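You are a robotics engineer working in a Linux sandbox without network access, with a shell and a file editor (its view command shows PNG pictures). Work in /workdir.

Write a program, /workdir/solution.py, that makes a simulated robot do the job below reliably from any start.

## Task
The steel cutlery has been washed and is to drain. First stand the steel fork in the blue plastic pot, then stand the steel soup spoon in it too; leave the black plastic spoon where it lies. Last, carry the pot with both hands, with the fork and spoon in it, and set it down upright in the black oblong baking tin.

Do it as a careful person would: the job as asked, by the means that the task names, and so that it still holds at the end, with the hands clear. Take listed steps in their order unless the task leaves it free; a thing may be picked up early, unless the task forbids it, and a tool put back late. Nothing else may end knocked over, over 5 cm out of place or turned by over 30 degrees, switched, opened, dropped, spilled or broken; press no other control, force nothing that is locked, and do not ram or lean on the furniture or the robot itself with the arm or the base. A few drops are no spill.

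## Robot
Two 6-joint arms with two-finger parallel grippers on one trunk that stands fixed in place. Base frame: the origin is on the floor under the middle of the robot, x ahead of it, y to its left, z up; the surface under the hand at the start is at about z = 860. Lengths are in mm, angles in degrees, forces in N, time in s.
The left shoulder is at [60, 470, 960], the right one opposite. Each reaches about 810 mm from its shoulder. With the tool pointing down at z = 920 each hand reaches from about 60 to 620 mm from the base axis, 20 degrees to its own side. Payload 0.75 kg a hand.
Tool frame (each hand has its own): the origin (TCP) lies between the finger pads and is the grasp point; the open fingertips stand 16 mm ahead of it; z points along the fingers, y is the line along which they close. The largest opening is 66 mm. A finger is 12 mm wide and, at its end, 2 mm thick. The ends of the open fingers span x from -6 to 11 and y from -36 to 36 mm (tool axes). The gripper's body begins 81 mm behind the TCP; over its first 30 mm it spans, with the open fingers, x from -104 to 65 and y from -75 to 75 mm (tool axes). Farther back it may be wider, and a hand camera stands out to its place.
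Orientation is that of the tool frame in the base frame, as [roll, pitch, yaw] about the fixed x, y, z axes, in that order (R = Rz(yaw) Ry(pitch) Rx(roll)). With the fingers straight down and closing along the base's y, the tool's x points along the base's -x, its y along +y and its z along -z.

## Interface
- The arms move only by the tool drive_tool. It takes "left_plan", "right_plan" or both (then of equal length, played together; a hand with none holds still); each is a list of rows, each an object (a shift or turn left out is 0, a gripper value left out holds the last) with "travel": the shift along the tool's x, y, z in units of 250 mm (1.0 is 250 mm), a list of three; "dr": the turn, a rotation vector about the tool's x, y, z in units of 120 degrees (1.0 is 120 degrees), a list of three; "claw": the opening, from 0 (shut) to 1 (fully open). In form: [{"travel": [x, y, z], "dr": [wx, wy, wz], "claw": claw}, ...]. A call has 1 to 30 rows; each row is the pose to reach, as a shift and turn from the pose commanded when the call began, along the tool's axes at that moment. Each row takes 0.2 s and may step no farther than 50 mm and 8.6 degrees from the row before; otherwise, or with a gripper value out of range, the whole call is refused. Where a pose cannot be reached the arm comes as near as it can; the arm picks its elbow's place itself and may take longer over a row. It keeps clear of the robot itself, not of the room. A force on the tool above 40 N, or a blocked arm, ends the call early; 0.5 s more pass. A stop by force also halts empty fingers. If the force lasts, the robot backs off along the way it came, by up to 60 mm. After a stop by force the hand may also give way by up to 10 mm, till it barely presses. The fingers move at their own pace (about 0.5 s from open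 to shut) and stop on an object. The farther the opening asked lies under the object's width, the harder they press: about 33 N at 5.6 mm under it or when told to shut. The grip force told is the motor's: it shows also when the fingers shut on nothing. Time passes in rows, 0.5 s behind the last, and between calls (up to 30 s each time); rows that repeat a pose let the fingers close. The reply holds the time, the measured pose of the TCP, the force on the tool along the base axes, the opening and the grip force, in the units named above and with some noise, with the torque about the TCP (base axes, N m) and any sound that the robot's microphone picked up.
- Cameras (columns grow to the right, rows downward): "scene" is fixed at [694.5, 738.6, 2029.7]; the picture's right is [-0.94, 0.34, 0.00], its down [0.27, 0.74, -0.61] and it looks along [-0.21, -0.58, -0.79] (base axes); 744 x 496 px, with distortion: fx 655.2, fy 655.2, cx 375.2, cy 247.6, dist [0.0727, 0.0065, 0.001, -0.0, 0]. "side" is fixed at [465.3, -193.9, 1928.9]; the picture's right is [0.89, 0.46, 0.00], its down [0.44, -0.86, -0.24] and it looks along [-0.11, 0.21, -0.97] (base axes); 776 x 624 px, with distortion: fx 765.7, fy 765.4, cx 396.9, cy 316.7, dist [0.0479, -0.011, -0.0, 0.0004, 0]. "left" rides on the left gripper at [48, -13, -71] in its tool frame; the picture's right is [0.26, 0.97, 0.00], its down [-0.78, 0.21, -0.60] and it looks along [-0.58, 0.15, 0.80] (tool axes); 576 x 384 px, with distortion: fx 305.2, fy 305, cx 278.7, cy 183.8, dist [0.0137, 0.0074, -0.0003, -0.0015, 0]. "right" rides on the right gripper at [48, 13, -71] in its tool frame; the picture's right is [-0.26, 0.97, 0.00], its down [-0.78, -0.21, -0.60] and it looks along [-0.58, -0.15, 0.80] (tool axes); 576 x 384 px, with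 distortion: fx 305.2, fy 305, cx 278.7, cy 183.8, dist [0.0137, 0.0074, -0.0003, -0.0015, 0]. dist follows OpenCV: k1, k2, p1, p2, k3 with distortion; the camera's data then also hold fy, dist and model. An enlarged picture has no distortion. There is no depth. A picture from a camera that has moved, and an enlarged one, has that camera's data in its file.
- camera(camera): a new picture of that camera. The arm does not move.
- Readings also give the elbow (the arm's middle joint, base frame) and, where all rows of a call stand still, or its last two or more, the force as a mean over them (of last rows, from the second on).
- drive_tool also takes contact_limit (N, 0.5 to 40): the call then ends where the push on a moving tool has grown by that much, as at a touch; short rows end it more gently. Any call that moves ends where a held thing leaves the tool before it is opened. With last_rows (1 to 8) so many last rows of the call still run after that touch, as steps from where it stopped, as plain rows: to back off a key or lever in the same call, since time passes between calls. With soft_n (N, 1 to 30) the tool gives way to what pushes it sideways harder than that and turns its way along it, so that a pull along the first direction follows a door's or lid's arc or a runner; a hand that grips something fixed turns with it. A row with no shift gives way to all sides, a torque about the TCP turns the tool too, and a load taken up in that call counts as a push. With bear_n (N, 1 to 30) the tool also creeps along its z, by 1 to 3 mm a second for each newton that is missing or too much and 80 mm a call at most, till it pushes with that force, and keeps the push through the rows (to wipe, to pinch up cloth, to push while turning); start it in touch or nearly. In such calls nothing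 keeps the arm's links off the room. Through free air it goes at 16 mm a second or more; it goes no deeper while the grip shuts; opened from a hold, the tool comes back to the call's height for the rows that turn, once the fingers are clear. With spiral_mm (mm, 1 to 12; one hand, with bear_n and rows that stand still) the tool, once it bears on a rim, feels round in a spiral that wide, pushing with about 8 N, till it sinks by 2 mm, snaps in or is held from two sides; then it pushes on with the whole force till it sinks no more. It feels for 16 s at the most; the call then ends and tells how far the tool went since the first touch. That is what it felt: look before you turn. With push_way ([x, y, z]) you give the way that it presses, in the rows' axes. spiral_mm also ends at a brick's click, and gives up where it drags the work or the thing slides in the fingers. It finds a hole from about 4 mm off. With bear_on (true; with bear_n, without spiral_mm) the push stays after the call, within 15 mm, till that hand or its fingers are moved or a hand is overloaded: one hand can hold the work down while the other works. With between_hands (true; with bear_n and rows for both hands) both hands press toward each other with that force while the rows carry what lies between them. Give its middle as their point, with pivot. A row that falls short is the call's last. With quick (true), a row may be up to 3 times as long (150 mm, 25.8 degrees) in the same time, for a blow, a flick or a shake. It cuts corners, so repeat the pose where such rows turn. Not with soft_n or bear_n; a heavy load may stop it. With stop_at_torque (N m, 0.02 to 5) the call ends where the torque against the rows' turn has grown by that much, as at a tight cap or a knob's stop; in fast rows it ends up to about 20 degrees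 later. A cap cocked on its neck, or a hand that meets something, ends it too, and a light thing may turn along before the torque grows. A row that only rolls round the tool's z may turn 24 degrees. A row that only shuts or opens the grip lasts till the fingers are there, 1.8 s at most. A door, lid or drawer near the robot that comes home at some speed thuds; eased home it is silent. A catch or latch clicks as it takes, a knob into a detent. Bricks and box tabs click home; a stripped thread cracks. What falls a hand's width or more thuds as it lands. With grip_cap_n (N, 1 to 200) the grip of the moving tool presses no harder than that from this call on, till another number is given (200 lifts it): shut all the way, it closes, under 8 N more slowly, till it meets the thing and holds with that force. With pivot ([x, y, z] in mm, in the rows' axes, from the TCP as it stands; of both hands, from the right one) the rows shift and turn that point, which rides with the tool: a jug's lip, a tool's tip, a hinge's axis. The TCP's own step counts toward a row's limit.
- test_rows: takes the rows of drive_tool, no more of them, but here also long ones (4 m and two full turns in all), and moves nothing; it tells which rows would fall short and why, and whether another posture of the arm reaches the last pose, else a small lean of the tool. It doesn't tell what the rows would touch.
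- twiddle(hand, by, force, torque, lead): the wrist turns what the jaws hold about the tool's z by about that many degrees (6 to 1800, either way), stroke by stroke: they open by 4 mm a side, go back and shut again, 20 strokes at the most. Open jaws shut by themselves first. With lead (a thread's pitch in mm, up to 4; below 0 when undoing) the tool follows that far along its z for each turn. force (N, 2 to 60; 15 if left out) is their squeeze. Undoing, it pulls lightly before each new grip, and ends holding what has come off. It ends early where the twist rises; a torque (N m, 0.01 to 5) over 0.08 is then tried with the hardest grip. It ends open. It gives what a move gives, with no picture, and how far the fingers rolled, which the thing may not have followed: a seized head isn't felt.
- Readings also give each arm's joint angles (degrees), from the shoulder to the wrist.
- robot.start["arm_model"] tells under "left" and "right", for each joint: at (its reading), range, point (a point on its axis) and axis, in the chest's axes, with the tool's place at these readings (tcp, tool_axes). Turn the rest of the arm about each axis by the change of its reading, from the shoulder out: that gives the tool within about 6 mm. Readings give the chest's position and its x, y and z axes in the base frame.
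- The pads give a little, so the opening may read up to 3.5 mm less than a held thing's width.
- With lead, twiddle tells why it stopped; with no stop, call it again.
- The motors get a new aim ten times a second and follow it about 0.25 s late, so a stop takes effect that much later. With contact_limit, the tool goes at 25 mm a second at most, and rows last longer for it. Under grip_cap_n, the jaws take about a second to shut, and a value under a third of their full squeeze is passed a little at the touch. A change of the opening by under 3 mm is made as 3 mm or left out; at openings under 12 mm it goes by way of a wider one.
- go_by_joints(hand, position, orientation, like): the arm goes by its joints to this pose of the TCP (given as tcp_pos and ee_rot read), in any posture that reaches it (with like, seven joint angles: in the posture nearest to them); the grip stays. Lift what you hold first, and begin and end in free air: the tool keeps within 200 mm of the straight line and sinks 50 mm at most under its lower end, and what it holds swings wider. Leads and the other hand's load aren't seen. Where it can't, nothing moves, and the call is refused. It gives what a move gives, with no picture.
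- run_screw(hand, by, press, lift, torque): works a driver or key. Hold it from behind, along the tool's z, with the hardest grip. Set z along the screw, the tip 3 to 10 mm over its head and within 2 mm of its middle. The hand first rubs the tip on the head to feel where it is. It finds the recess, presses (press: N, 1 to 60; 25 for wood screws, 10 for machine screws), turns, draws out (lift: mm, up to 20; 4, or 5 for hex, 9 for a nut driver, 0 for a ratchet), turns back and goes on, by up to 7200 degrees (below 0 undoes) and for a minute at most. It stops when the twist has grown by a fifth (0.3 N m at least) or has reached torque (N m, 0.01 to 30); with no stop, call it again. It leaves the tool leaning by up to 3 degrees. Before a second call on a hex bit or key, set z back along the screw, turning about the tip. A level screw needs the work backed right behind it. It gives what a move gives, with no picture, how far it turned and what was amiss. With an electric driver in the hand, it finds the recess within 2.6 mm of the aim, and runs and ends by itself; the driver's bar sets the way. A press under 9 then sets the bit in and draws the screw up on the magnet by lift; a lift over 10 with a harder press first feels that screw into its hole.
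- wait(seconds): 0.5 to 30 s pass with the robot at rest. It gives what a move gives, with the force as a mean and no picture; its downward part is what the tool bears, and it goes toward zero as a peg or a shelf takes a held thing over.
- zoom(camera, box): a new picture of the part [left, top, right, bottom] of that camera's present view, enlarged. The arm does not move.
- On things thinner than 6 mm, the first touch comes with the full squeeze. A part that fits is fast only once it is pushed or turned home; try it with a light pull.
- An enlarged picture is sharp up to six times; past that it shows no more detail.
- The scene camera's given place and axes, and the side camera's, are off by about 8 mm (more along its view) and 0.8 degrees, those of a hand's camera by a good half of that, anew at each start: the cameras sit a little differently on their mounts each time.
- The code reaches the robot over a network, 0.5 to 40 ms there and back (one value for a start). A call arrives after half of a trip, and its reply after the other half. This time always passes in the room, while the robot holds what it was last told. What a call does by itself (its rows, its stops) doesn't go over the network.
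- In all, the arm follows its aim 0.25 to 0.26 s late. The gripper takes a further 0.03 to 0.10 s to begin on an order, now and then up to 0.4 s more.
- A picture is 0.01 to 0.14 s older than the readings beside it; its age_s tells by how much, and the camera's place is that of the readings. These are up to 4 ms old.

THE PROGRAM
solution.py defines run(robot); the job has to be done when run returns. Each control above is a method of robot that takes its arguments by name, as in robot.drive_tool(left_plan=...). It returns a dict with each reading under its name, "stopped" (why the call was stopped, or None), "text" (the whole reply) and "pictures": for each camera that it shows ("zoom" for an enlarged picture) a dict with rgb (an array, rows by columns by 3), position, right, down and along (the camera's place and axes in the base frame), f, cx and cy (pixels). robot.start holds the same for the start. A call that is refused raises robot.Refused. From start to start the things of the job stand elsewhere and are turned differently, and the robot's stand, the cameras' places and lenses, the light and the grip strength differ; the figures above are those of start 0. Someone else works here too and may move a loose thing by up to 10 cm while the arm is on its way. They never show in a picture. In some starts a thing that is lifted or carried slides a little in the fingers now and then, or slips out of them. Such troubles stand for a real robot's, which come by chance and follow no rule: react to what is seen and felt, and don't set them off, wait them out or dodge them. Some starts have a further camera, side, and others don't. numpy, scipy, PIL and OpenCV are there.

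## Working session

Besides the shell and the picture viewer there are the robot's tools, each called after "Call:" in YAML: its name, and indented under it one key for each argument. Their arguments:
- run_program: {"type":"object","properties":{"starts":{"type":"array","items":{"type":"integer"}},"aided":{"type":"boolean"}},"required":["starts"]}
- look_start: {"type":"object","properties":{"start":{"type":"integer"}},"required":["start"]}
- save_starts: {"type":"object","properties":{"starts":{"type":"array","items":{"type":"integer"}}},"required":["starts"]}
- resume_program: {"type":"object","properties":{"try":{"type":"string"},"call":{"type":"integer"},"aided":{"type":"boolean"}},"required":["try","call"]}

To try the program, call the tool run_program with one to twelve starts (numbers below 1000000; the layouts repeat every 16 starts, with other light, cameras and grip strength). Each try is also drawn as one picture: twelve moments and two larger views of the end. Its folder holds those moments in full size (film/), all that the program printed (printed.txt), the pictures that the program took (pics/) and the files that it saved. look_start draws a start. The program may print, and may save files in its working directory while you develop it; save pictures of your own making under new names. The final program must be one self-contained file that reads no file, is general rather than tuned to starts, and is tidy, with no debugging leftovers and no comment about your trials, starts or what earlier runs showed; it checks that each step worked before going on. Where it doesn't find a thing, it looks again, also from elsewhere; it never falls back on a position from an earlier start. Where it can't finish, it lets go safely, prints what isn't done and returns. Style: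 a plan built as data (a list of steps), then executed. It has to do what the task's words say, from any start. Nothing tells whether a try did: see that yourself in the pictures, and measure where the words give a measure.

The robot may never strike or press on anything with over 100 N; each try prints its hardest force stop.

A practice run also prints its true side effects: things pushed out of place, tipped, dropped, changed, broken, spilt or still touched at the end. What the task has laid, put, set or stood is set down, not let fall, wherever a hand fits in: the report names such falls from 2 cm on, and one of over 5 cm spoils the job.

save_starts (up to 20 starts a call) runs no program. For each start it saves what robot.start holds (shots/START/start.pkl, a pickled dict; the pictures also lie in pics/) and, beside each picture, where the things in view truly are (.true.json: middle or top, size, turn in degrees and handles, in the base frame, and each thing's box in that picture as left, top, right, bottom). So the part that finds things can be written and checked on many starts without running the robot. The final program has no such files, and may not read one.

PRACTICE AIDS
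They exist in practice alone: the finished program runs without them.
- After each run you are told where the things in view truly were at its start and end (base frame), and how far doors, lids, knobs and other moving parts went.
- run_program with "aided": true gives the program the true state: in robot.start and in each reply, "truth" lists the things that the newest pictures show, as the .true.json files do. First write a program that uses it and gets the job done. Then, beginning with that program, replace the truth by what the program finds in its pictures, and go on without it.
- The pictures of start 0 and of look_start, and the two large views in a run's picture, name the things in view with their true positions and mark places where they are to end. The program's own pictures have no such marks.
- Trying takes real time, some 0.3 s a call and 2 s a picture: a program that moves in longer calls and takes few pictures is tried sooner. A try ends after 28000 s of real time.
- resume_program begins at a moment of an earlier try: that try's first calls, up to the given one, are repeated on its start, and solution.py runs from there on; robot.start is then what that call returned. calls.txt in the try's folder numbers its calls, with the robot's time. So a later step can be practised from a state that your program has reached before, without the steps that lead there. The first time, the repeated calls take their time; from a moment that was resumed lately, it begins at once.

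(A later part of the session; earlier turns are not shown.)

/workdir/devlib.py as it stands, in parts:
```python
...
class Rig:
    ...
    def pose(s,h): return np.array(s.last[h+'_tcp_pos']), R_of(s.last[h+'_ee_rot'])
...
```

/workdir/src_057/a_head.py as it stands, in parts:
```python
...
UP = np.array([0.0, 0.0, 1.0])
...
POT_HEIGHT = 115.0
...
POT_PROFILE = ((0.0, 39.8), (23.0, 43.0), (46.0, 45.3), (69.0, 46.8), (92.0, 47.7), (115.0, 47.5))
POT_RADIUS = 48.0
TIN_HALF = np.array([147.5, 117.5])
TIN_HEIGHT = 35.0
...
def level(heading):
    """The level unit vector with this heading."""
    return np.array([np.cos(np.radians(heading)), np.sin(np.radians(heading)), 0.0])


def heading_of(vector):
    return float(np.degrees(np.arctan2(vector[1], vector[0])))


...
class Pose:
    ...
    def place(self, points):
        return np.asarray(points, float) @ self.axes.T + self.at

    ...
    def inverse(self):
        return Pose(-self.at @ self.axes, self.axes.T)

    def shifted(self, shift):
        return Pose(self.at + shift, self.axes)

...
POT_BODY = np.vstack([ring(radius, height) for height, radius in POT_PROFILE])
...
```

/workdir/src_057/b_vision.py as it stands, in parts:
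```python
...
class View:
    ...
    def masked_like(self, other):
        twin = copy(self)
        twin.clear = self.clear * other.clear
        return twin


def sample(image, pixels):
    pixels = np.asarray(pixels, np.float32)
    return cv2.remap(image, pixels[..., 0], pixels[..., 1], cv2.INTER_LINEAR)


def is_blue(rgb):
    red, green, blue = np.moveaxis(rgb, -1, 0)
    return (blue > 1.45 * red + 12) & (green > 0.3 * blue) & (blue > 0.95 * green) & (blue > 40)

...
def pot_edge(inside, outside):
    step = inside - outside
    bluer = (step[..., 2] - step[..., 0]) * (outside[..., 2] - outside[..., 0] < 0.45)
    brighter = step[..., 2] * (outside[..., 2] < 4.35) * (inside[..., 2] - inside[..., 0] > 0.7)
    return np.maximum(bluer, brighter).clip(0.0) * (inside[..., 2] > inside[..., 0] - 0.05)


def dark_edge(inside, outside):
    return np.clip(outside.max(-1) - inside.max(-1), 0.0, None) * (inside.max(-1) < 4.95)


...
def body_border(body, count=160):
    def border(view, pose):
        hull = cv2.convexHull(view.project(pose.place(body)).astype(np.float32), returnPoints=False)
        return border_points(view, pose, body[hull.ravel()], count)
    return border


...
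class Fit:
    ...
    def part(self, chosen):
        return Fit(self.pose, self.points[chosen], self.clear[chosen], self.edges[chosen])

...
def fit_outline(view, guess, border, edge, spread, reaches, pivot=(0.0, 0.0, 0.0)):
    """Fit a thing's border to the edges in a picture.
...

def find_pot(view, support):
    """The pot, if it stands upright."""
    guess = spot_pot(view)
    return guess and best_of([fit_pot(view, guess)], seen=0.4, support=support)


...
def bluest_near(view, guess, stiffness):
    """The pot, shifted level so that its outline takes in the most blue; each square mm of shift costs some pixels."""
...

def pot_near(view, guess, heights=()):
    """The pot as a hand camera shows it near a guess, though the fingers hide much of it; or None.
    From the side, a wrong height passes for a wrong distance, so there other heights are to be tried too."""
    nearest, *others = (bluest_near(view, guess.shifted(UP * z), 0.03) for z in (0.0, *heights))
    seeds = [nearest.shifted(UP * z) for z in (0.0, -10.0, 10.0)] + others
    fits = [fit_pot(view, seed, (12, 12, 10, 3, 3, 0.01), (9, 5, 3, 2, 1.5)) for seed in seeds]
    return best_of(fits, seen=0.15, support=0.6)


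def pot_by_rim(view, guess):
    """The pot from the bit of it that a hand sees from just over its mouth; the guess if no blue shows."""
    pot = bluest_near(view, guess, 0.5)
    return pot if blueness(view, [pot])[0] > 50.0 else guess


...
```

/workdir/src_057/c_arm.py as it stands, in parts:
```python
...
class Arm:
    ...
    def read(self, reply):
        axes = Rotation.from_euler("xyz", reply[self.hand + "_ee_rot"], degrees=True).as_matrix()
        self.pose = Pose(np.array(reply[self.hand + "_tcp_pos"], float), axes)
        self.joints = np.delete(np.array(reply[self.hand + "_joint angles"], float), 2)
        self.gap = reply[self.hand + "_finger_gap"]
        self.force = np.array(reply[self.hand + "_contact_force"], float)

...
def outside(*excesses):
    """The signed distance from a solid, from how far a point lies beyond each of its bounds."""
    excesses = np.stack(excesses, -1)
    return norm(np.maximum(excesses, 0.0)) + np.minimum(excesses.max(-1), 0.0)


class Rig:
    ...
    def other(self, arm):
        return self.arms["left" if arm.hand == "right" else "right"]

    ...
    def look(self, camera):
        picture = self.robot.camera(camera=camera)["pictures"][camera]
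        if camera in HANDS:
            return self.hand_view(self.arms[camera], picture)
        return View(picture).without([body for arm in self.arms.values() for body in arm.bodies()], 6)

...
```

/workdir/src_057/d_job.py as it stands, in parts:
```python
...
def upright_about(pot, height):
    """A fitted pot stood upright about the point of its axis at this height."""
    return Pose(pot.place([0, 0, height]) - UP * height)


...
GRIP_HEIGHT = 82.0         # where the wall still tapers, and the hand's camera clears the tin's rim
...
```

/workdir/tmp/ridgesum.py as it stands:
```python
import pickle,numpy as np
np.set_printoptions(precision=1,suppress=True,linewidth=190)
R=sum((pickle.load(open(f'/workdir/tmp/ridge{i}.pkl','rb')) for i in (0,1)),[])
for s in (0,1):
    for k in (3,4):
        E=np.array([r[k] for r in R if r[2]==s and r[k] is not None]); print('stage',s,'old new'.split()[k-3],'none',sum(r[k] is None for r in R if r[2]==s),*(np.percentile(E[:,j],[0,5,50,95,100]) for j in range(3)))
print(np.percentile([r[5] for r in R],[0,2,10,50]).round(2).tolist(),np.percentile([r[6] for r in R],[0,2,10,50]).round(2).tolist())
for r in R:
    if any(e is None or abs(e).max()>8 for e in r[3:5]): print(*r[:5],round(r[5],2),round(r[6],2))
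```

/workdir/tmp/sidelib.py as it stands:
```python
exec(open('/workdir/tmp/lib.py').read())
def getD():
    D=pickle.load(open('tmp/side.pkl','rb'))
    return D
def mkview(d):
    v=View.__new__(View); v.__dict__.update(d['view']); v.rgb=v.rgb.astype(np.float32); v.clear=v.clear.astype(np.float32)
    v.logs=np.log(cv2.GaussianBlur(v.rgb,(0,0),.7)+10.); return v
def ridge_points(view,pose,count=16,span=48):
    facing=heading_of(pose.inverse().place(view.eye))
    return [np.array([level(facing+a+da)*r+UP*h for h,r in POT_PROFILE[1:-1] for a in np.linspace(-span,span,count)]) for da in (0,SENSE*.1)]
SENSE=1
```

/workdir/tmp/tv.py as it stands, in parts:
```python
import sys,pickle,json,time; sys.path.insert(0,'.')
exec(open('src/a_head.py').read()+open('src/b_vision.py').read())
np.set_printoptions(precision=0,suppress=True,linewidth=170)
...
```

```bash
cd /workdir && sed -n 471,928p src/d_job.py
```

```text
    """Count a piece that has left the hand at the pot as standing in it, unless it is seen lying.
    Where there is doubt, or no new handle shows over the rim, it is sought from every viewpoint."""
    job.room.standing[kind], before = heading, job.rig.wide
    found = survey(job, ("pot",), glanced=[kind])
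    shows = any(new_over_rim(before[camera], view, job.room.pot) > 220.0 for camera, view in job.rig.wide.items())
    if kind in found or ((doubtful or not shows) and kind in survey(job, ("pot",), sought=[kind])):
        del job.room.standing[kind]
        raise Setback(f"the {kind} lies beside the pot")


def stand_in_pot(job, kind):
    rig, held, arm = job.rig, job.held, job.held.arm
    rig.grip([arm], 0.0)
    check_grip(job)
    head_z = arm.pose.then(held.in_hand).place([PIECE_LENGTH, 0, 0])[2]
    rig.rise(arm, max(CLEAR_Z, arm.pose.at[2] + COUNTER_Z + POT_HEIGHT + 30.0 - head_z))
    view = None if held.swung else look_at_load(job)
    stance = choose_stance(arm, held.in_hand, job.room, job.vain_headings)[1]
    if held.swung or not stance:
        lay_down(job)
        raise Setback(f"this grip on the {kind} will not do")
    mouth, heading = stance.poses(held.in_hand, job.room.pot)[0], stance.heading
    job.vain_headings.append(heading)
    rig.travel(arm, pot_lookout(job, view, mouth, heading), job.room, [held.points()])
    view = look_at_load(job)
    pot = pot_near(view, job.room.pot)
    check_pot_is_at(job, view, pot)
    pot = upright_about(pot, POT_HEIGHT)
    for stage, step in ((0, 20.0), (1, 10.0)):
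        for _ in range(3):
            rig.settle({arm: stance.poses(held.in_hand, pot)[stage]}, step=step, within=4.0)
            view = look_at_load(job)
            pot = pot_by_rim(view, pot)
            check_pot_is_at(job, view, pot)
            tip = arm.pose.then(held.in_hand).place([PIECE_LENGTH, 0, 0])
            if norm((tip - pot.at)[:2]) < 20.0:
                break
    missing = arm.forward(arm.aim).at - arm.pose.at
    rig.move({arm: stance.poses(held.in_hand, pot)[2].shifted(missing + 12.0 * UP)}, step=10.0)
    check_grip(job)
    rig.lower_to_touch([arm], 42.0)
    check_pot_is_at(job, look_at_load(job), pot)
    rig.grip([arm], PICK_GAP / FULL_GAP)
    job.held, job.room.standing[kind], job.vain_headings = None, heading, []
    rig.move({arm: arm.forward(arm.aim).shifted(45.0 * UP - 40.0 * level(heading))}, step=12.0, claw=1.0)
    rig.move({arm: arm.forward(arm.aim).shifted(70.0 * UP)})
    note_standing(job, kind, heading)


# ---------------------------------------------------------------- carrying the pot

GRIP_HEIGHT = 82.0         # where the wall still tapers, and the hand's camera clears the tin's rim
GRIP_PITCH = 77.0          # nearly level, because steeper fingertips creep up the wall
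GRIP_REACH = 33.5          # how far from the pot's axis a hand's open fingertips meet its wall
SQUEEZE = 9.5              # ample for the pot's weight; much more would make it see-saw between the soft arms
HARDEST_SQUEEZE = 13.5
LIFT = TIN_HEIGHT + 20.0
SLIDE_LIMIT = 12.0
STAND_OFF = 70.0
SPOT_RANGE = np.array([82.0, 54.0])            # how far from the tin's middle the pot may be set down


def cradle(pot, heading, back=0.0):
    """The tool pose in which both open fingertips touch the pot's wall, or stand so far back from it."""
    axes = pointing(heading, GRIP_PITCH)
    return pot.then(Pose(UP * GRIP_HEIGHT - level(heading) * (GRIP_REACH + back) - axes @ FINGER_END, axes))


@dataclass
class Carry:
    """The pot pressed between the fingertips of the two hands."""
    headings: dict       # from where each hand presses, in the pot's axes
    aims: dict           # the tool poses aimed at, in the pot's axes
    stood: dict          # the standing pot as each hand's camera showed it
    tins: dict           # each fixed camera's view of the tin, and where that showed it
    origin: Pose         # where the pot was taken, by the fixed cameras
    pot: Pose            # where it is meant to be, by the fixed cameras
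    offset: np.ndarray   # from a place by the fixed cameras to the same place by the arms' readings
    force: float
    slid: float = 0.0    # how far the pot has slid down between the fingers
    above: float = 0.0   # how far it was last seen above where it is meant to be
    lifted: bool = False

    @property
    def across(self):
        """The way from the left hand to the right one."""
        left, right = self.headings.values()
        return self.pot.axes @ level(heading_of(level(left) - level(right)))

    @property
    def height(self):
        return self.pot.at[2] - COUNTER_Z

    def goals(self):
        return {arm: self.pot.shifted(self.offset).then(aim) for arm, aim in self.aims.items()}

    def misses(self):
        return np.array([arm.pose.at - goal.at for arm, goal in self.goals().items()])

    def trim(self, arm, shift):
        self.aims[arm] = self.aims[arm].shifted(np.clip(shift, -7.0, 7.0) @ self.pot.axes)

    def squeeze(self):
        for arm in self.headings:
            arm.push = -arm.side * self.force * self.across

    def note_slide(self, depth):
        """The pot hangs so much lower between the hands than it did: press harder."""
        self.slid += depth
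        self.pot = self.pot.shifted(-depth * UP)
        self.aims = {arm: aim.shifted(depth * UP) for arm, aim in self.aims.items()}
        self.force = min(self.force + 2.0, HARDEST_SQUEEZE)

    def relax(self, share):
        """Let the aims follow the hands where the pot holds them apart, so that only the squeeze bears on it."""
        left, right = self.misses()
        for arm in self.headings:
            self.trim(arm, share / 2 * arm.side * (right - left) * [1, 1, 0])


def spots_in(tin):
    """Places in the tin with their costs: the nearer to its middle, the better."""
    grid = np.array(list(product(np.linspace(-1, 1, 9), np.linspace(-1, 1, 7))))
    return tin.place(np.pad(grid * SPOT_RANGE, ((0, 0), (0, 1)))) * [1, 1, 0] + UP * COUNTER_Z, norm(grid) ** 2


def spots_aside(job):
    """Places on the counter with their costs: the barer and the farther from the hindered place, the better."""
    places = box_points((290, 430), (-180, 180), (COUNTER_Z, COUNTER_Z), pitch=20)
    rooms = [Overhead(view, WORK_AREA, 0.0, 2.0).room_at([places])[0] for view in job.rig.wide.values()]
    room, distance = np.max(rooms, 0), norm((places - job.hindered)[:, :2])
    costs = penalty(room, 110.0, 18.0) + penalty(distance, 210.0, 35.0) + (places[:, 1] / 150.0) ** 2
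    return places, np.where(room > POT_RADIUS + 12.0, costs, np.inf)


def choose_spot(headings, pot, spots):
    """The cost and pose of the best of these spots that both arms reach with ease.
    The pot may be turned on the way, which lets the farther arm reach straighter."""
    places, own_costs = spots
    begin, options = on_counter(*pot.at[:2], pot.heading), []
    for twist in (-30.0, -15.0, 0.0, 15.0, 30.0):
        costs = own_costs + abs(twist) / 40
        for arm, heading in headings.items():
            tool = cradle(Pose(LIFT * UP), heading + twist)
            costs += overreach(arm.stretch(Pose(tool.at + places, tool.axes)))
        spot = Pose(places[costs.argmin()], turn(0, 0, twist))
        way = [begin.toward(spot, share).shifted(LIFT * UP) for share in np.linspace(0, 1, 6)] + [spot]
        cramps = (cramp(arm, [cradle(pose, heading) for pose in way] + [cradle(spot, heading, 40.0)])
                  for arm, heading in headings.items())
        options.append((costs.min() + sum(cramps), spot))
    return cheapest(options)


def choose_headings(rig, pot, spots, vain):
    """From where each hand is to come at the pot: as nearly opposite as the arms' reach allows."""
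    options = []
    for left, right in product(range(-110, -39, 10), range(40, 111, 10)):
        headings = dict(zip(rig.arms.values(), (left, right)))
        cost = ((180 - right + left) / 36) ** 2 if 130 <= right - left <= 180 else np.inf
        for arm, heading in headings.items():
            back = cradle(pot, heading, STAND_OFF)
            cost += strain(arm, [back.shifted(110.0 * UP), back.shifted(55.0 * UP), back, cradle(pot, heading)])
            cost += vain.count(heading) / 3
        if np.isfinite(cost):
            options.append((cost + choose_spot(headings, pot, spots)[0], headings))
    headings = cheapest(options)[1]
    if not headings:
        raise Setback("the two hands cannot reach both the pot and its goal")
    return headings


def pot_in_cradle(rig, arm, back=0.0, slid=0.0):
    """The pot as a hand's camera shows it at the fingertips, or so far before them; or None.
    A ridge round its wall can pass for its rim, but such a fit leaves out much of the blue."""
    view, expected = rig.look(arm.hand), arm.pose.then(cradle(Pose(np.zeros(3)), 0.0, back).inverse())
    fits = [fit_outline(view, expected.shifted(UP * (z - slid)), body_border(POT_BODY), pot_edge, (5, 5, 8, 8, 8, 0.01),
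                        (12, 8, 5, 3, 2, 1.5), (0, 0, GRIP_HEIGHT)) for z in (3.0, -7.0, -17.0)]
    blues = blueness(view, [fit.pose for fit in fits])
    return best_of(compress(fits, blues >= blues.max() - 0.15 * abs(blues.max())), seen=0.25, support=0.55)


def take_pot(job, _):
    rig = job.rig
    survey(job, ("pot", "tin"))
    spots = spots_in(job.room.tin) if job.hindered is None else spots_aside(job)
    headings = choose_headings(rig, job.room.pot, spots, job.vain_headings)
    job.vain_headings += headings.values()
    pots = dict.fromkeys(headings, job.room.pot)
    for arm, heading in headings.items():
        rig.travel(arm, cradle(pots[arm], heading, STAND_OFF).shifted(110.0 * UP), job.room, claw=1.0)
    for back in (STAND_OFF, 30.0):
        check_pot_has_stayed(job)
        rig.settle({arm: cradle(pots[arm], heading, back) for arm, heading in headings.items()})
        for arm in headings:
            pot = pot_near(rig.look(arm.hand), pots[arm], (-14.0, 14.0))
            if not pot:
                raise Setback(f"the pot is not before the {arm.hand} hand")
            pots[arm] = upright_about(pot, GRIP_HEIGHT)
    rig.settle({arm: cradle(pots[arm], heading, 10.0) for arm, heading in headings.items()}, step=8.0)
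    stood = {arm: pot_in_cradle(rig, arm, 10.0) for arm in headings}
    if not all(stood.values()):
        back_away(rig, headings)
        raise Setback("the pot is not between the hands")
    views = {camera: view.without([job.room.pot.place(POT_BODY)], 4) for camera, view in rig.wide.items()}
    tins = {camera: (view, tin) for camera, view in views.items() if (tin := find_tin(view))}
    origin, middle = on_counter(*job.room.pot.at[:2]), np.mean([pot.at for pot in pots.values()], 0)
    aims = {arm: arm.forward(arm.aim).shifted(level(heading) * 8.0 - middle) for arm, heading in headings.items()}
    job.carry = carry = Carry(headings, aims, stood, tins, origin, origin, middle - origin.at, job.squeeze)
    job.vain_headings.clear()
    rig.move(carry.goals(), step=3.0)
    for _ in range(3):
        carry.relax(0.8)
        press_in_place(job)


def press_in_place(job):
    carry = job.carry
    carry.squeeze()
    for arm, goal in carry.goals().items():
        arm.aim = arm.line(goal, 10.0)[-1]             # not as a move, so that the friction stays taken up
    job.rig.move(carry.goals(), hold=2)


def back_away(rig, arms):
    for arm in arms:
        arm.aim, arm.push = arm.joints, np.zeros(3)
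    for back, up in ((16.0, 0.0), (30.0, 20.0)):
        rig.move({arm: arm.forward(arm.aim).shifted(up * UP - back * level(heading_of(arm.pose.axes[:, 2])))
                  for arm in arms}, step=8.0, hold=0)


def let_go_of_pot(job):
    carry, job.carry = job.carry, None
    job.pot_let_go, job.hindered, job.squeeze = is_within(carry.pot, job.room.tin, 0.0), None, carry.force
    job.room.pot = on_counter(*carry.pot.at[:2])
    job.room.standing = {kind: heading + carry.pot.heading for kind, heading in job.room.standing.items()}
    back_away(job.rig, carry.headings)


def steady_pot(job):
    """Look at the pot from both hands, and trim their aims so that it hangs upright where it is meant to."""
    carry = job.carry
    pots = {arm: pot for arm in carry.headings if (pot := pot_in_cradle(job.rig, arm, slid=carry.slid))}
    if not pots:
        left, right = carry.misses()
        if (left - right) @ carry.across < 7.0:
            return
        let_go_of_pot(job)
        raise Setback("the pot is no longer between the hands")
    carry.relax(0.6)
    tips = [pot.inverse().then(arm.pose).place(FINGER_END) for arm, pot in pots.items()]
    leans = [pot.axes[:, 2] - carry.pot.axes @ carry.stood[arm].axes[:, 2] for arm, pot in pots.items()]
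    moves = [pot.place(UP * GRIP_HEIGHT) - carry.stood[arm].place(UP * GRIP_HEIGHT) for arm, pot in pots.items()]
    slide = np.mean(tips, 0)[2] - GRIP_HEIGHT - carry.slid
    if slide > 6.0:
        carry.note_slide(slide)
        press_in_place(job)
    miss = carry.origin.at + np.mean(moves, 0) - carry.pot.at
    lean, carry.above = np.mean(leans, 0) @ carry.across, miss[2]
    for arm in carry.headings:
        carry.trim(arm, 0.45 * arm.side * GRIP_REACH * lean * UP - 0.5 * miss)


def shift_pot(job, pose, step):
    """One short move with the pot, and a look.  A stop ends the squeeze, so that is taken up again at once."""
    carry = job.carry
    carry.pot = pose
    carry.squeeze()
    try:
        job.rig.move(carry.goals(), step=step, hold=0)
    except Setback:
        carry.pot = pose.shifted(carry.misses().mean(0))
        carry.relax(1.0)
        press_in_place(job)
        raise
    finally:
        steady_pot(job)


def move_pot(job, goal, stride, heedful=False):
    """Carry the pot straight to a pose.  If heedful, stop should it slide; if it has slid far and is still
    clear of the tin's wall, set it down there to take it anew."""
    carry, begin = job.carry, job.carry.pot
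    count = int(max(norm(goal.at - begin.at) / stride, abs(goal.heading - begin.heading) / 6.0)) + 1
    for share in np.linspace(0, 1, count + 1)[1:]:
        slid = carry.slid
        shift_pot(job, begin.toward(goal, share), stride / 4)
        if heedful and carry.slid > slid:
            clear = Room(tin=job.room.tin).clearance(raised(carry.pot, 0.0).place(POT_BODY)).min() > 12.0
            if clear and carry.slid > SLIDE_LIMIT:
                set_pot_down(job)
            raise Setback("it has slid between the fingers")


def raised(pot, height):
    return on_counter(*pot.at[:2], pot.heading, height)


def check_tin_has_stayed(job):
    """Raise a Setback, with its new place noted, if a fixed camera shows the tin elsewhere past the arms.
    It has stayed if what is not hidden of its outline fits as well as the same part did before."""
    carry = job.carry
    for camera, (earlier, before) in carry.tins.items():
        view = job.rig.look(camera).without([carry.pot.place(POT_BODY)], 6)
        then, now = (fit_tin(each, before, (8, 4, 3)) for each in (earlier.masked_like(view), view))
        if now.good(0.25, max(then.support - 0.12, 0.45)) and norm(now.pose.at - then.pose.at) < 8.0:
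            return
        tin = find_tin(view)
        if tin:
            twist = wrapped(2 * (tin.heading - before.heading)) / 2
            if norm(tin.at - before.at) < 12.0 and abs(twist) < 6.0:
                return
            job.room.tin = Pose(job.room.tin.at + tin.at - before.at, turn(0, 0, job.room.tin.heading + twist))
            carry.tins = {camera: (view, tin)}
            raise Setback("the tin has been moved")


def set_pot_down(job):
    """Lower the pot till it is seen not to follow any more, and let go."""
    carry = job.carry
    if carry.height > 20.0:
        move_pot(job, raised(carry.pot, 20.0), 12.0)
    while carry.height > -12.0:
        shift_pot(job, raised(carry.pot, carry.height - 4.0), 2.0)
        if carry.height < 8.0 and carry.above > 5.0:
            break
    let_go_of_pot(job)


def put_pot_back(job):
    move_pot(job, raised(job.carry.pot, LIFT), 12.0)
    move_pot(job, raised(job.carry.origin, LIFT), 28.0)
    set_pot_down(job)


def take_up_friction(job):
    """Raise each hand's aim till the hand begins to follow, so that neither runs ahead and tips the pot."""
    carry = job.carry
    late = {arm: arm.pose.at[2] + 1.5 for arm in carry.headings}
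    for _ in range(8):
        late = {arm: height for arm, height in late.items() if arm.pose.at[2] < height}
        if not late:
            break
        for arm in late:
            carry.trim(arm, 2.5 * UP)
        carry.squeeze()
        job.rig.move(carry.goals(), hold=0)


def lift_pot(job, _):
    carry = job.carry
    if carry.height < 1.0:
        take_up_friction(job)
    while carry.height < LIFT - 1.0:
        move_pot(job, raised(carry.pot, min(1.3 * carry.height + 7.0, LIFT)), 18.0, heedful=True)
    carry.lifted = True


def set_pot_aside(job, _):
    carry = job.carry
    spot = choose_spot(carry.headings, carry.pot, spots_aside(job))[1]
    lift_pot(job, _)
    move_pot(job, raised(spot or carry.origin, LIFT), 28.0, heedful=True)
    set_pot_down(job)
    job.vain_grasps.clear()


def is_within(pot, tin, margin):
    return bool(np.all(np.abs(tin.inverse().place(pot.at)[:2]) < TIN_HALF - margin))


def carry_pot(job, _):
    """Carry the pot over the tin, unless it has got there before a setback, and lower it."""
    carry = job.carry
    if not is_within(carry.pot, job.room.tin, 58.0):
        spot = choose_spot(carry.headings, carry.pot, spots_in(job.room.tin))[1]
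        if not spot:
            put_pot_back(job)
            raise Setback("the tin is out of reach with this hold on the pot")
        if carry.height < LIFT - 5.0:
            move_pot(job, raised(carry.pot, LIFT), 14.0, heedful=True)
        move_pot(job, raised(spot, LIFT), 28.0, heedful=True)
    for height in (TIN_HEIGHT + 5.0, 20.0):
        check_tin_has_stayed(job)
        if carry.height > height + 1.0:
            move_pot(job, raised(carry.pot, height), 12.0)
    check_tin_has_stayed(job)
    set_pot_down(job)


def look_over(job, _):
    found = survey(job, ("pot", "tin"), glanced=OUTLINES)
    job.room.standing = {kind: heading for kind, heading in job.room.standing.items() if kind not in found}
    job.pot_in_tin = job.pot_let_go = is_within(found["pot"], found["tin"], 30.0)
    if not job.pot_in_tin:
        raise Setback("it stands elsewhere")


# ---------------------------------------------------------------- the plan

def is_taken_up(job, kind):
    return kind in job.room.standing or bool(job.held and job.held.kind == kind)


@dataclass(frozen=True)
class Step:
    says: str
    act: Callable
    thing: str
    done: Callable
    tries: int = 14


PLAN = [
    Step("take the pot, which is in the way", take_pot, "pot", lambda job, _: job.hindered is None or job.carry, 8),
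    Step("set the pot aside", set_pot_aside, "pot", lambda job, _: job.hindered is None, tries=6),
    Step("pick up the fork", pick_up, "fork", is_taken_up),
    Step("stand the fork in the pot", stand_in_pot, "fork", lambda job, kind: kind in job.room.standing),
    Step("pick up the spoon", pick_up, "spoon", is_taken_up),
    Step("stand the spoon in the pot", stand_in_pot, "spoon", lambda job, kind: kind in job.room.standing),
    Step("take the pot in both hands", take_pot, "pot", lambda job, _: job.pot_let_go or job.carry),
    Step("lift the pot", lift_pot, "pot", lambda job, _: job.pot_let_go or (job.carry and job.carry.lifted)),
    Step("set the pot down in the tin", carry_pot, "pot", lambda job, _: job.pot_let_go),
    Step("see the pot stand in the tin", look_over, "pot", lambda job, _: job.pot_in_tin, tries=6),
]


def steps_left(job):
    return [step for step in PLAN if not step.done(job, step.thing)]


def attempt(job, says, act, *arguments):
    """A refusal, or a picture that nothing can be fitted to, is a setback like any other."""
    try:
        act(job, *arguments)
    except (Setback, job.rig.robot.Refused, ValueError, cv2.error) as setback:
        print(f"Could not {says}: {setback}.")
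        job.rig.fixed_cameras.reverse()


def run(robot):
    """Always go on with the first step whose result does not hold, so that what was lost is done again."""
    job, tries = Job(robot), Counter()
    while steps_left(job):
        step = steps_left(job)[0]
        tries[step] += 1
        if tries[step] > step.tries:
            break
        attempt(job, step.says, step.act, step.thing)
    undone = "; ".join(step.says for step in steps_left(job))
    if job.held:
        attempt(job, f"lay the {job.held.kind} down", lay_down)
    for says, act in (("put the pot back", put_pot_back), ("set the pot down", set_pot_down)):
        if job.carry:
            attempt(job, says, act)
    for arm in job.free_arms():
        attempt(job, f"take the {arm.hand} hand away", park, arm)
    print(f"Not done: {undone}." if undone else "The pot stands in the tin with the fork and the spoon in it.")
```

```bash
cd /workdir && python3 - <<'E'
import re
p='src/a_head.py'; s=open(p).read()
s=s.replace("""POT_RADIUS = 48.0
""","""POT_RIDGES = ((26.5, 44.0), (53.0, 46.4), (79.0, 47.9))
POT_RADIUS = 48.0
""")
open(p,'w').write(s)
p='src/b_vision.py'; s=open(p).read()
s=s.replace('''        twin.clear = self.clear * other.clear
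        return twin
''','''        twin.clear = self.clear * other.clear
        return twin

    def without_glare(self):
        """The view without the patches where the light bleaches the blue plastic."""
        red, _, blue = np.moveaxis(self.rgb, -1, 0)
        pale = ((blue > 190) & (red > 100) & (blue > red + 8)).astype(np.uint8)
        patches = cv2.morphologyEx(pale, cv2.MORPH_OPEN, np.ones((4, 4), np.uint8))
        twin = copy(self)
        twin.clear = self.clear * (1 - cv2.dilate(patches, np.ones((5, 5), np.uint8)))
        return twin
''')
s=s.replace('''def dark_edge(inside, outside):''','''def ridge_edge(inside, outside):
    return 2.5 * np.clip(inside[..., 1] - outside[..., 1], 0.0, 0.4) * (inside[..., 2] > inside[..., 0] + 0.2)


def dark_edge(inside, outside):''')
s=s.replace('''def find_pot(view, support):''','''def fit_ridged_pot(view, guess, spread, reaches, count=160):
    """Fit the pot's outline together with the ridges across its near wall."""
    def border(view, pose):
        headings = heading_of(pose.inverse().place(view.eye)) + np.linspace(-55.0, 55.0, 24)
        ridges = ([level(heading + onward) * radius + UP * z for (z, radius), heading in product(POT_RIDGES, headings)]
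                  for onward in (0.0, -0.1))
        return [np.vstack(parts) for parts in zip(body_border(POT_BODY, count)(view, pose), ridges)]

    def edge(inside, outside):
        return np.vstack([pot_edge(inside[:count], outside[:count]), ridge_edge(inside[count:], outside[count:])])

    return fit_outline(view, guess, border, edge, spread, reaches, (0, 0, POT_HEIGHT / 2))


def find_pot(view, support):''')
old=s[s.index('def pot_near('):s.index('def pot_by_rim(')]
new='''def pot_near(view, guess, fit=fit_pot, heights=()):
    """The pot as a hand camera shows it near a guess, though the fingers hide much of it; or None."""
    nearest, *others = (bluest_near(view, guess.shifted(UP * z), 0.03) for z in (0.0, *heights))
    seeds = [nearest.shifted(UP * z) for z in (0.0, -10.0, 10.0)] + others
    return best_of([fit(view, seed, (12, 12, 10, 3, 3, 0.01), (9, 5, 3, 2, 1.5)) for seed in seeds], seen=0.15)


def pot_from_side(view, guess):
    """From the side a wrong height passes for a wrong distance, unless the ridges are heeded too."""
    return pot_near(view.without_glare(), guess, fit_ridged_pot, (-14.0, 14.0))


'''
s=s.replace(old,new)
open(p,'w').write(s)
p='src/d_job.py'; s=open(p).read()
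s=s.replace("pot_near(rig.look(arm.hand), pots[arm], (-14.0, 14.0))","pot_from_side(rig.look(arm.hand), pots[arm])")
open(p,'w').write(s)
E
awk 'length>120' src/[a-d]_*.py
cat > tmp/ridge2.py <<'E'
exec(open('/workdir/tmp/sidelib.py').read())
_b=best_of; last=[]
def best_of(fits,**k):
    fits=list(fits); last[:]=fits; return _b(fits,**k)
D=getD(); out=[]
for d in D[int(sys.argv[1])::2]:
    v=mkview(d); g=Pose(d['guess']) if d['stage']==0 else Pose(d['ref']+d['way']*6)
    new=pot_from_side(v,g)
    e=None if new is None else (upright_about(new,GRIP_HEIGHT).at-d['ref'])@np.array([d['way'],np.cross(UP,d['way']),UP]).T
    f=max(last,key=lambda f:f.support**3*f.seen)
    out.append((d['run'],d['n'],d['stage'],e,e,f.support,f.part(np.arange(len(f.points))>=160).support))
pickle.dump(out,open(f'tmp/ridge{sys.argv[1]}.pkl','wb'))
E
nproc; (python3 tmp/ridge2.py 0 & python3 tmp/ridge2.py 1; wait); python3 tmp/ridgesum.py
ls runs | tail -80 | tr '\n' ' '; grep -l TRUTH runs/*/trace.txt | tr '\n' ' '
```

```text
2
stage 0 old none 0 [-8.9 -1.8  1.3  3.8 10. ] [-10.8  -5.6  -0.4   4.3   7.9] [-10.4  -8.3  -2.3   0.9   2.3]
stage 0 new none 0 [-8.9 -1.8  1.3  3.8 10. ] [-10.8  -5.6  -0.4   4.3   7.9] [-10.4  -8.3  -2.3   0.9   2.3]
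stage 1 old none 0 [-1.8 -0.6  0.8  2.4  4.6] [-4.3 -2.  -0.3  1.7  2.4] [-3.1 -2.5 -1.2  0.   1.4]
stage 1 new none 0 [-1.8 -0.6  0.8  2.4  4.6] [-4.3 -2.  -0.3  1.7  2.4] [-3.1 -2.5 -1.2  0.   1.4]
[0.64, 0.73, 0.87, 0.94] [0.74, 0.83, 0.95, 1.0]
052_start115 211 0 [-3.6 -8.  -9.3] [-3.6 -8.  -9.3] 0.96 1.0
053_start131 144 0 [ -2.1 -10.5  -8.8] [ -2.1 -10.5  -8.8] 0.93 1.0
054_start139 160 0 [-8.9 -1.  -5.9] [-8.9 -1.  -5.9] 0.93 1.0
055_start147 154 0 [ -1.6 -10.2  -7.9] [ -1.6 -10.2  -7.9] 0.96 1.0
057_start163 253 0 [ -4.1 -10.8 -10.1] [ -4.1 -10.8 -10.1] 0.95 1.0
051_start103 150 0 [-0.7  0.3 -8.2] [-0.7  0.3 -8.2] 0.94 1.0
051_start110 204 0 [-0.7 -0.4 -8.1] [-0.7 -0.4 -8.1] 0.97 1.0
052_start119 152 0 [-0.9 -0.8 -9.8] [-0.9 -0.8 -9.8] 0.94 1.0
053_start135 214 0 [-1.8  0.1 -9.7] [-1.8  0.1 -9.7] 0.99 1.0
053_start135 173 0 [ -2.    0.3 -10. ] [ -2.    0.3 -10. ] 1.0 1.0
054_start135 160 0 [ -1.2   0.4 -10.4] [ -1.2   0.4 -10.4] 0.99 1.0
054_start139 161 0 [10.   7.9 -2.6] [10.   7.9 -2.6] 0.94 1.0
055_start151 173 0 [-0.2  0.3 -9.6] [-0.2  0.3 -9.6] 0.9 1.0
057_start167 164 0 [-0.5  1.  -8.2] [-0.5  1.  -8.2] 0.97 1.0
054_start126 054_start135 054_start136 054_start137 054_start138 054_start139 054_start140 054_start141 054_start142 054_start143 054_start144 054_start145 055_start146 055_start147 055_start148 055_start149 055_start150 055_start151 055_start152 055_start153 055_start154 055_start155 055_start156 055_start157 056_start13 056_start14 056_start2 056_start4 056_start5 056_start6 057_start148 057_start158 057_start159 057_start160 057_start161 057_start162 057_start163 057_start164 057_start165 057_start166 057_start167 057_start168 058_start1001 058_start1002 058_start1003 058_start1004 058_start1005 058_start1006 058_start1007 058_start1008 058_start1009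 058_start1010 058_start1011 058_start1012 059_start20013 059_start20014 059_start20015 059_start20016 059_start20017 059_start20018 059_start20019 059_start20020 059_start20021 059_start20022 059_start20023 059_start20024 060_start300009 060_start300010 060_start300011 060_start300012 060_start300013 060_start300014 060_start300015 060_start300016 060_start300017 060_start300018 060_start300019 060_start300020 061_start300012 061_start300017 runs/009_start0/trace.txt runs/009_start2/trace.txt runs/010_start0/trace.txt runs/010_start2/trace.txt runs/011_start1/trace.txt runs/011_start3/trace.txt runs/011_start4/trace.txt runs/011_start5/trace.txt runs/011_start6/trace.txt runs/011_start7/trace.txt runs/011_start8/trace.txt runs/011_start9/trace.txt runs/012_start3/trace.txt runs/012_start4/trace.txt runs/012_start5/trace.txt runs/012_start7/trace.txt runs/014_start7/trace.txt runs/015_start10/trace.txt runs/015_start11/trace.txt runs/015_start12/trace.txt runs/015_start13/trace.txt runs/015_start3/trace.txt runs/015_start6/trace.txt runs/016_start0/trace.txt runs/016_start12/trace.txt runs/018_start14/trace.txt runs/018_start15/trace.txt runs/018_start3/trace.txt runs/018_start4/trace.txt runs/018_start7/trace.txt runs/019_start19/trace.txt runs/019_start21/trace.txt runs/019_start24/trace.txt runs/019_start7/trace.txt runs/023_start19/trace.txt runs/023_start23/trace.txt runs/023_start24/trace.txt runs/023_start3/trace.txt runs/023_start40/trace.txt runs/023_start7/trace.txt runs/024_start7/trace.txt runs/025_start7/trace.txt runs/026_start7/trace.txt runs/027_start12/trace.txt runs/027_start23/trace.txt runs/027_start3/trace.txt runs/027_start40/trace.txt runs/028_start3/trace.txt runs/029_start33/trace.txt runs/029_start35/trace.txt runs/029_start37/trace.txt runs/029_start38/trace.txt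 runs/029_start41/trace.txt runs/029_start42/trace.txt runs/029_start45/trace.txt runs/029_start46/trace.txt runs/029_start47/trace.txt runs/029_start48/trace.txt runs/029_start50/trace.txt runs/029_start52/trace.txt runs/037_start12/trace.txt runs/037_start42/trace.txt runs/037_start47/trace.txt runs/037_start48/trace.txt runs/037_start50/trace.txt runs/037_start7/trace.txt runs/041_start42/trace.txt runs/042_start42/trace.txt runs/043_start33/trace.txt runs/043_start35/trace.txt runs/043_start41/trace.txt runs/043_start42/trace.txt runs/043_start45/trace.txt runs/043_start47/trace.txt runs/043_start48/trace.txt runs/043_start50/trace.txt runs/043_start52/trace.txt runs/043_start7/trace.txt runs/044_start11/trace.txt runs/044_start12/trace.txt runs/044_start42/trace.txt runs/044_start47/trace.txt runs/044_start48/trace.txt runs/044_start7/trace.txt runs/045_start7/trace.txt runs/046_start12/trace.txt runs/047_start48/trace.txt runs/048_start11/trace.txt runs/049_start42/trace.txt runs/050_start47/trace.txt runs/056_start13/trace.txt runs/056_start14/trace.txt runs/056_start2/trace.txt runs/056_start4/trace.txt runs/056_start5/trace.txt runs/056_start6/trace.txt runs/061_start300012/trace.txt runs/061_start300017/trace.txt 
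```

```bash
cd /workdir && grep -n -A14 "== set the pot down in the tin" runs/061_start300012/trace.txt | head -40; grep -n "survey" runs/061_start300012/trace.txt | tail -4; tail -70 runs/061_start300012/trace.txt | cut -c1-210
```

```text
375:== set the pot down in the tin
376-[273] t=478.3 move<shift_pot<move_pot l n=5 p=[ 413.4  182.3 1006.1] d=[-1.5 -0.2 -2.7] dR=[0.4 0.4 0.2] F=[-12.1, 10.1, 0.2] gap=65.9 g=0.9
377-[273] t=478.3 move<shift_pot<move_pot r n=5 p=[ 419.    91.8 1023. ] d=[-2.9  0.5 -1.2] dR=[-0.4  0.1  0.3] F=[-9.2, -22.5, 2.3] gap=65.9 g=0.5
378-      TRUTH [274] fork ([454.0, 140.0, 1004.0], -168.0, 62) [918.0, 1091.0]
379-      TRUTH [274] cutlery pot ([431.0, 135.0, 977.0], -123.0, 7) [911.0, 1042.0]
380-      TRUTH [274] soup spoon ([446.0, 140.0, 1003.0], -164.0, 61) [917.0, 1089.0]
381-   [274] best_of pot_in_cradle 0.48/0.56 0.46/0.50 [] -> <[435.7 121.7 923.4] h-72 t9.1>
382-      TRUTH [275] cutlery pot ([431.0, 135.0, 977.0], -123.0, 8) [911.0, 1043.0]
383-      TRUTH [275] soup spoon ([446.0, 140.0, 1003.0], -163.0, 61) [917.0, 1089.0]
384-   [275] best_of pot_in_cradle 0.36/0.81 0.36/0.81 0.36/0.79 [] -> <[445.3 131.7 929.5] h68 t4.8>
385-   [275] steady meant=[413.7 165.9 915. ] h-2 force 4.3 slid 0.0 trims [array([ 1.8,  0.3, -0.8]), array([ 1. ,  0.7, -3.5])]
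386-[276] t=481.0 move<shift_pot<move_pot l n=6 p=[ 443.4  176.3 1004.5] d=[-0.3  0.3 -3.6] dR=[0.5 0.5 0.3] F=[-12.4, 11.2, -0.2] gap=65.9 g=0.3
387-[276] t=481.0 move<shift_pot<move_pot r n=6 p=[ 445.9   85.7 1020.7] d=[-0.9  0.6  0. ] dR=[-0.2  0.3 -0.1] F=[-11.6, -23.4, 3.2] gap=65.9 g=0.2
388-      TRUTH [277] fork ([483.0, 132.0, 1002.0], -172.0, 62) [916.0, 1088.0]
389-      TRUTH [277] cutlery pot ([459.0, 129.0, 975.0], -124.0, 6) [911.0, 1040.0]
569:[335] t=537.8 travel<park<survey l n=8 p=[ 119.8  329.5 1075.1] d=[-0.2 -0.5  0.1] dR=[-0.2  0.  -0.2] F=[4.3, -8.3, 5.9] gap=65.8 g=0.0
571:[338] t=546.9 travel<park<survey r n=30 p=[ 193.5  -58.8 1130.1] d=[ 73.5 271.2  55.1] dR=[51.5  6.9 22.4] F=[8.0, 11.7, 4.1] gap=65.9 g=0.1
572:[339] t=552.6 travel<park<survey r n=26 p=[ 119.4 -329.2 1076.2] d=[-0.6  0.8  1.2] dR=[ 0.2 -0.2  0.2] F=[5.9, 8.0, 6.2] gap=65.9 g=0.2
594:   [356] survey  [] -> {pot: <[578.3 182.9 860. ] h-0 t0.0>, tin: <[633.2 203.2 860. ] h98 t0.0>}
   [319] best_of pot_in_cradle 0.45/0.54 0.47/0.65 0.42/0.72 [] -> <[610.   60.  850.8] h-85 t4.9>
      TRUTH [320] fork ([634.0, 95.0, 972.0], -162.0, 65) [885.0, 1059.0]
      TRUTH [320] soup spoon ([626.0, 103.0, 968.0], -153.0, 65) [882.0, 1055.0]
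   [320] best_of pot_in_cradle 0.39/0.71 0.41/0.68 0.39/0.68 [] -> <[633.5  69.7 867.1] h54 t12.9>
[321] t=517.1 move<press_in_place<steady_pot l n=4 p=[603.9 131.5 946.7] d=[-0.6 -1.   2. ] dR=[-0.1 -0.3  0.3] F=[8.5, 10.5, 5.6] gap=65.9 g=0.5
[321] t=517.1 move<press_in_place<steady_pot r n=4 p=[590.4  45.2 959. ] d=[ 0.4  0.5 14.5] dR=[ 0.6 -1.3 -0.1] F=[-0.6, -8.6, 9.6] gap=65.9 g=0.3
   [321] steady meant=[590.9 115.3 857.8] h-15 force -6.6 slid 10.2 trims [array([-2.1,  2.9, 15.5]), array([-1.5,  4.1, 11.4])]
[322] t=518.5 move<shift_pot<set_pot_down l n=4 p=[602.4 134.7 945.1] d=[-0.3 -1.3 -1. ] dR=[0.2 0.4 0.3] F=[27.4, 1.1, -6.7] gap=65.9 g=0.8
[322] t=518.5 move<shift_pot<set_pot_down r n=4 p=[589.4  48.4 958.2] d=[ 1.1  0.2 16.4] dR=[ 0.5 -1.6  0.2] F=[-11.9, -22.6, 10.5] gap=65.9 g=0.2
      TRUTH [323] fork ([632.0, 100.0, 970.0], -159.0, 66) [883.0, 1056.0]
      TRUTH [323] cutlery pot ([608.0, 90.0, 944.0], -137.0, 16) [871.0, 1017.0]
      TRUTH [323] soup spoon ([624.0, 107.0, 966.0], -150.0, 65) [880.0, 1052.0]
   [323] best_of pot_in_cradle 0.45/0.65 0.46/0.66 0.44/0.61 [] -> <[610.9  55.1 853.3] h-85 t12.2>
      TRUTH [324] cutlery pot ([607.0, 90.0, 944.0], -137.0, 16) [871.0, 1017.0]
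   [324] best_of pot_in_cradle 0.41/0.72 0.39/0.67 [] -> <[631.4  68.4 866.8] h54 t16.7>
   [324] steady meant=[590.9 115.3 853.8] h-15 force -3.0 slid 10.2 trims [array([-1.5,  0.5,  5. ]), array([-0.7,  1.4, -2. ])]
[325] t=520.9 move<shift_pot<set_pot_down l n=5 p=[602.4 136.  944.9] d=[ 1.3 -0.5 -2.2] dR=[0.3 0.3 0.4] F=[23.4, 3.5, -7.1] gap=65.9 g=1.4
[325] t=520.9 move<shift_pot<set_pot_down r n=5 p=[589.5  49.8 957.8] d=[ 1.9  0.2 21.9] dR=[ 0.9 -1.8  0.1] F=[-11.0, -20.8, 13.7] gap=65.9 g=0.1
      TRUTH [326] fork ([632.0, 101.0, 970.0], -159.0, 66) [883.0, 1056.0]
      TRUTH [326] cutlery pot ([608.0, 91.0, 944.0], -137.0, 16) [871.0, 1017.0]
      TRUTH [326] soup spoon ([624.0, 108.0, 966.0], -150.0, 65) [880.0, 1052.0]
   [326] best_of pot_in_cradle 0.46/0.63 0.44/0.62 0.44/0.59 [] -> <[611.5  56.  853.3] h-85 t12.6>
      TRUTH [327] soup spoon ([624.0, 109.0, 966.0], -150.0, 65) [880.0, 1052.0]
   [327] best_of pot_in_cradle 0.39/0.71 0.40/0.77 [] -> <[632.2  71.  866.1] h54 t15.6>
   [327] steady meant=[590.9 115.3 849.8] h-15 force 0.8 slid 10.2 trims [array([-1.3,  0.2,  2.9]), array([-0.9,  0.7, -3.7])]
[328] t=523.4 move<shift_pot<set_pot_down l n=5 p=[601.2 138.  942.1] d=[ 1.3  1.3 -3.9] dR=[0.4 0.6 0.5] F=[26.8, 3.6, -8.9] gap=65.9 g=1.3
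[328] t=523.4 move<shift_pot<set_pot_down r n=5 p=[588.8  51.8 956.4] d=[ 2.1  1.6 28.2] dR=[ 1.3 -2.7  0.4] F=[1.4, -6.2, 11.6] gap=65.9 g=0.6
      TRUTH [329] fork ([631.0, 104.0, 968.0], -158.0, 66) [882.0, 1055.0]
      TRUTH [329] cutlery pot ([606.0, 94.0, 943.0], -137.0, 16) [869.0, 1016.0]
      TRUTH [329] soup spoon ([623.0, 111.0, 965.0], -149.0, 65) [879.0, 1050.0]
   [329] best_of pot_in_cradle 0.46/0.66 0.47/0.68 0.44/0.59 [] -> <[610.8  58.  852.5] h-85 t12.4>
      TRUTH [330] fork ([630.0, 104.0, 968.0], -158.0, 66) [882.0, 1055.0]
   [330] best_of pot_in_cradle 0.41/0.72 0.39/0.75 [] -> <[629.6  72.4 865.5] h54 t15.5>
   [330] steady meant=[590.9 115.3 845.8] h-15 force 4.2 slid 10.2 trims [array([-0.8, -0.6,  1.3]), array([-0.4, -0.4, -5.4])]
[331] t=525.6 move<back_away<let_go_of_pot l n=4 p=[599.9 154.7 937.7] d=[-0.2  0.5 -4.2] dR=[ 0.6  0.1 -0.1] F=[23.4, -6.4, -8.0] gap=65.8 g=0.0
[331] t=525.6 move<back_away<let_go_of_pot r n=4 p=[579.1  39.6 954.9] d=[-0.9  1.3 -2. ] dR=[-0.3  0.3  0. ] F=[16.5, 17.8, -7.5] gap=65.9 g=0.1
[332] t=527.4 move<back_away<let_go_of_pot l n=6 p=[598.  183.5 956.6] d=[ 0.6 -0.6 -5.3] dR=[ 0.3 -0.2  0.1] F=[22.7, -5.0, -6.6] gap=65.8 g=0.2
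[332] t=527.4 move<back_away<let_go_of_pot r n=6 p=[563.6  14.7 974.4] d=[ 0.8  1.  -2.5] dR=[-0.1  0.2  0. ] F=[15.4, 15.8, -5.7] gap=65.9 g=0.1
== see the pot stand in the tin
[333] t=529.1 move<rise<park l n=6 p=[ 598.6  184.4 1055.9] d=[ 1.2  0.3 -4.1] dR=[ 0.3 -0.1  0.2] F=[-0.3, -1.2, -8.4] gap=65.8 g=0.1
[334] t=535.7 travel<park<survey l n=30 p=[ 129.6  290.6 1084.1] d=[  9.6 -39.4   9.1] dR=[-4.3  6.  -4.5] F=[6.5, -8.7, 5.1] gap=65.8 g=0.0
[335] t=537.8 travel<park<survey l n=8 p=[ 119.8  329.5 1075.1] d=[-0.2 -0.5  0.1] dR=[-0.2  0.  -0.2] F=[4.3, -8.3, 5.9] gap=65.8 g=0.0
[337] t=540.3 move<rise<park r n=6 p=[ 563.2   12.6 1054.8] d=[ 0.4 -1.1 -5.2] dR=[-0.2  0.   0.2] F=[1.0, 0.1, -6.1] gap=65.9 g=0.2
[338] t=546.9 travel<park<survey r n=30 p=[ 193.5  -58.8 1130.1] d=[ 73.5 271.2  55.1] dR=[51.5  6.9 22.4] F=[8.0, 11.7, 4.1] gap=65.9 g=0.1
[339] t=552.6 travel<park<survey r n=26 p=[ 119.4 -329.2 1076.2] d=[-0.6  0.8  1.2] dR=[ 0.2 -0.2  0.2] F=[5.9, 8.0, 6.2] gap=65.9 g=0.2
      TRUTH [341] fork ([581.0, 193.0, 875.0], -69.0, 151) [863.0, 887.0]
      TRUTH [341] cutlery pot ([590.0, 147.0, 907.0], -152.0, 87) [839.0, 975.0]
      TRUTH [341] soup spoon ([570.0, 184.0, 874.0], -71.0, 163) [862.0, 886.0]
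   [342] best_of find_pot 1.00/0.36 [] -> None
   [342] find_pot  [] -> None
   [343] recognise  ['fork'] -> None
   [344] recognise  ['fork'] -> None
   [344] best_of find_pot 1.00/0.60 [] -> <[578.3 182.9 860. ] h-0 t0.0>
   [344] find_pot  [] -> <[578.3 182.9 860. ] h-0 t0.0>
   [345] recognise  ['fork'] -> None
   [346] recognise  ['fork'] -> None
   [347] recognise  ['fork'] -> None
   [348] recognise  ['fork'] -> None
   [349] recognise  ['fork'] -> None
   [350] recognise  ['fork'] -> None
   [351] recognise  ['spoon'] -> None
   [352] recognise  ['spoon'] -> None
   [353] recognise  ['spoon'] -> None
   [354] recognise  ['spoon'] -> None
   [355] recognise  ['spoon'] -> None
   [356] recognise  ['spoon'] -> None
   [356] survey  [] -> {pot: <[578.3 182.9 860. ] h-0 t0.0>, tin: <[633.2 203.2 860. ] h98 t0.0>}
== take the left hand away
== take the right hand away
The pot stands in the tin with the fork and the spoon in it.
```

```bash
cd /workdir && ls runs/057_start160 | head -20; ls runs/057_start160/pics | head -5; cat tmp/ends.py; grep -n -B1 -A3 "survey  \[\]" runs/057_start160/trace.txt | tail -20 | cut -c1-200
```

```text
calls.txt
film
film.png
log.pkl
pics
printed.txt
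solution.py
trace.txt
000_left.json
000_left.png
000_right.json
000_right.png
000_scene.json
import sys,glob,cv2,numpy as np
ims=[]
for d in sorted(glob.glob(f'/workdir/runs/{sys.argv[1]}_*')):
    f=sorted(glob.glob(d+'/pics/*scene.png'))[-1]; g=sorted(glob.glob(d+'/pics/*side.png'))
    im=cv2.imread(f); h,w=im.shape[:2]
    b=im.astype(float); m=((b[...,0]>1.6*b[...,2]+20)&(b[...,0]>120)); m[:int(h*.42)]=0
    n,l,s,c=cv2.connectedComponentsWithStats(m.astype(np.uint8)); k=1+s[1:,4].argmax(); x,y=c[k].astype(int)
    p=np.pad(im,((200,200),(200,200),(0,0)))[y+200-90:y+200+110,x+200-130:x+200+200]
    p=cv2.resize(p,None,fx=1.4,fy=1.4); cv2.putText(p,d.split('start')[-1],(5,20),0,.7,(255,255,255),2); ims.append(p)
while len(ims)%4: ims.append(0*ims[0])
cv2.imwrite('/workdir/tmp/ends.png',np.vstack([np.hstack(ims[i:i+4]) for i in range(0,len(ims),4)]))
86-   [79] choose_grasp  [] -> Grasp(right s42 a0)
87-[80] t=109.1 travel<look_from_above<home_in r n=30 p=[ 332.8  -87.8 1045.9] d=[-18.3 -11.3  10. ] dR=[-2.3 -1.1  9.6] F=[-10.2, -13.6, -6.2] gap=66.0 g=0.0
88-[81] t=110.9 travel<look_from_above<home_in r n=6 p=[ 350.6  -75.  1036.1] d=[-0.5  1.5  0.2] dR=[ 0.1 -0.1 -0.2] F=[-10.4, -13.8, -6.3] gap=66.0 g=0.1
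--
167-   [158] recognise  ['spoon'] -> None
168:   [158] survey  [] -> {pot: <[369.8  33.8 859.9] h0 t0.0>, tin: <[630.2  20.9 860. ] h98 t0.0>}
169-   [158] new_over_rim  [] -> 712.44
170-== take the pot in both hands
171-   [160] best_of find_pot 1.00/0.92 [] -> <[369.8  33.8 859.9] h0 t0.0>
172-   [160] find_pot  [] -> <[369.8  33.8 859.9] h0 t0.0>
173:   [160] survey  [] -> {pot: <[369.8  33.8 859.9] h0 t0.0>, tin: <[630.2  20.9 860. ] h98 t0.0>}
174-   [160] choose_headings  [] -> {left: -70, right: 70}
175-[161] t=217.5 travel<take_pot l n=30 p=[ 122.2  154.6 1080.4] d=[-207.1    9.5   22. ] dR=[ 20.5  19.7 -39.5] F=[-0.2, 1.2, 5.0] gap=66.0 g=0.0
176-[162] t=223.4 travel<take_pot l n=27 p=[ 329.5  145.5 1057.5] d=[ 0.2  0.4 -0.9] dR=[ 0.2 -0.   0.1] F=[0.5, 0.9, 6.1] gap=66.0 g=0.1
--
353-   [284] recognise  ['spoon'] -> None
354:   [284] survey  [] -> {pot: <[594.8  11.2 860.1] h0 t0.0>, tin: <[629.9  20.9 860. ] h98 t0.0>}
355-== take the left hand away
356-== take the right hand away
357-The pot stands in the tin with the fork and the spoon in it.
```

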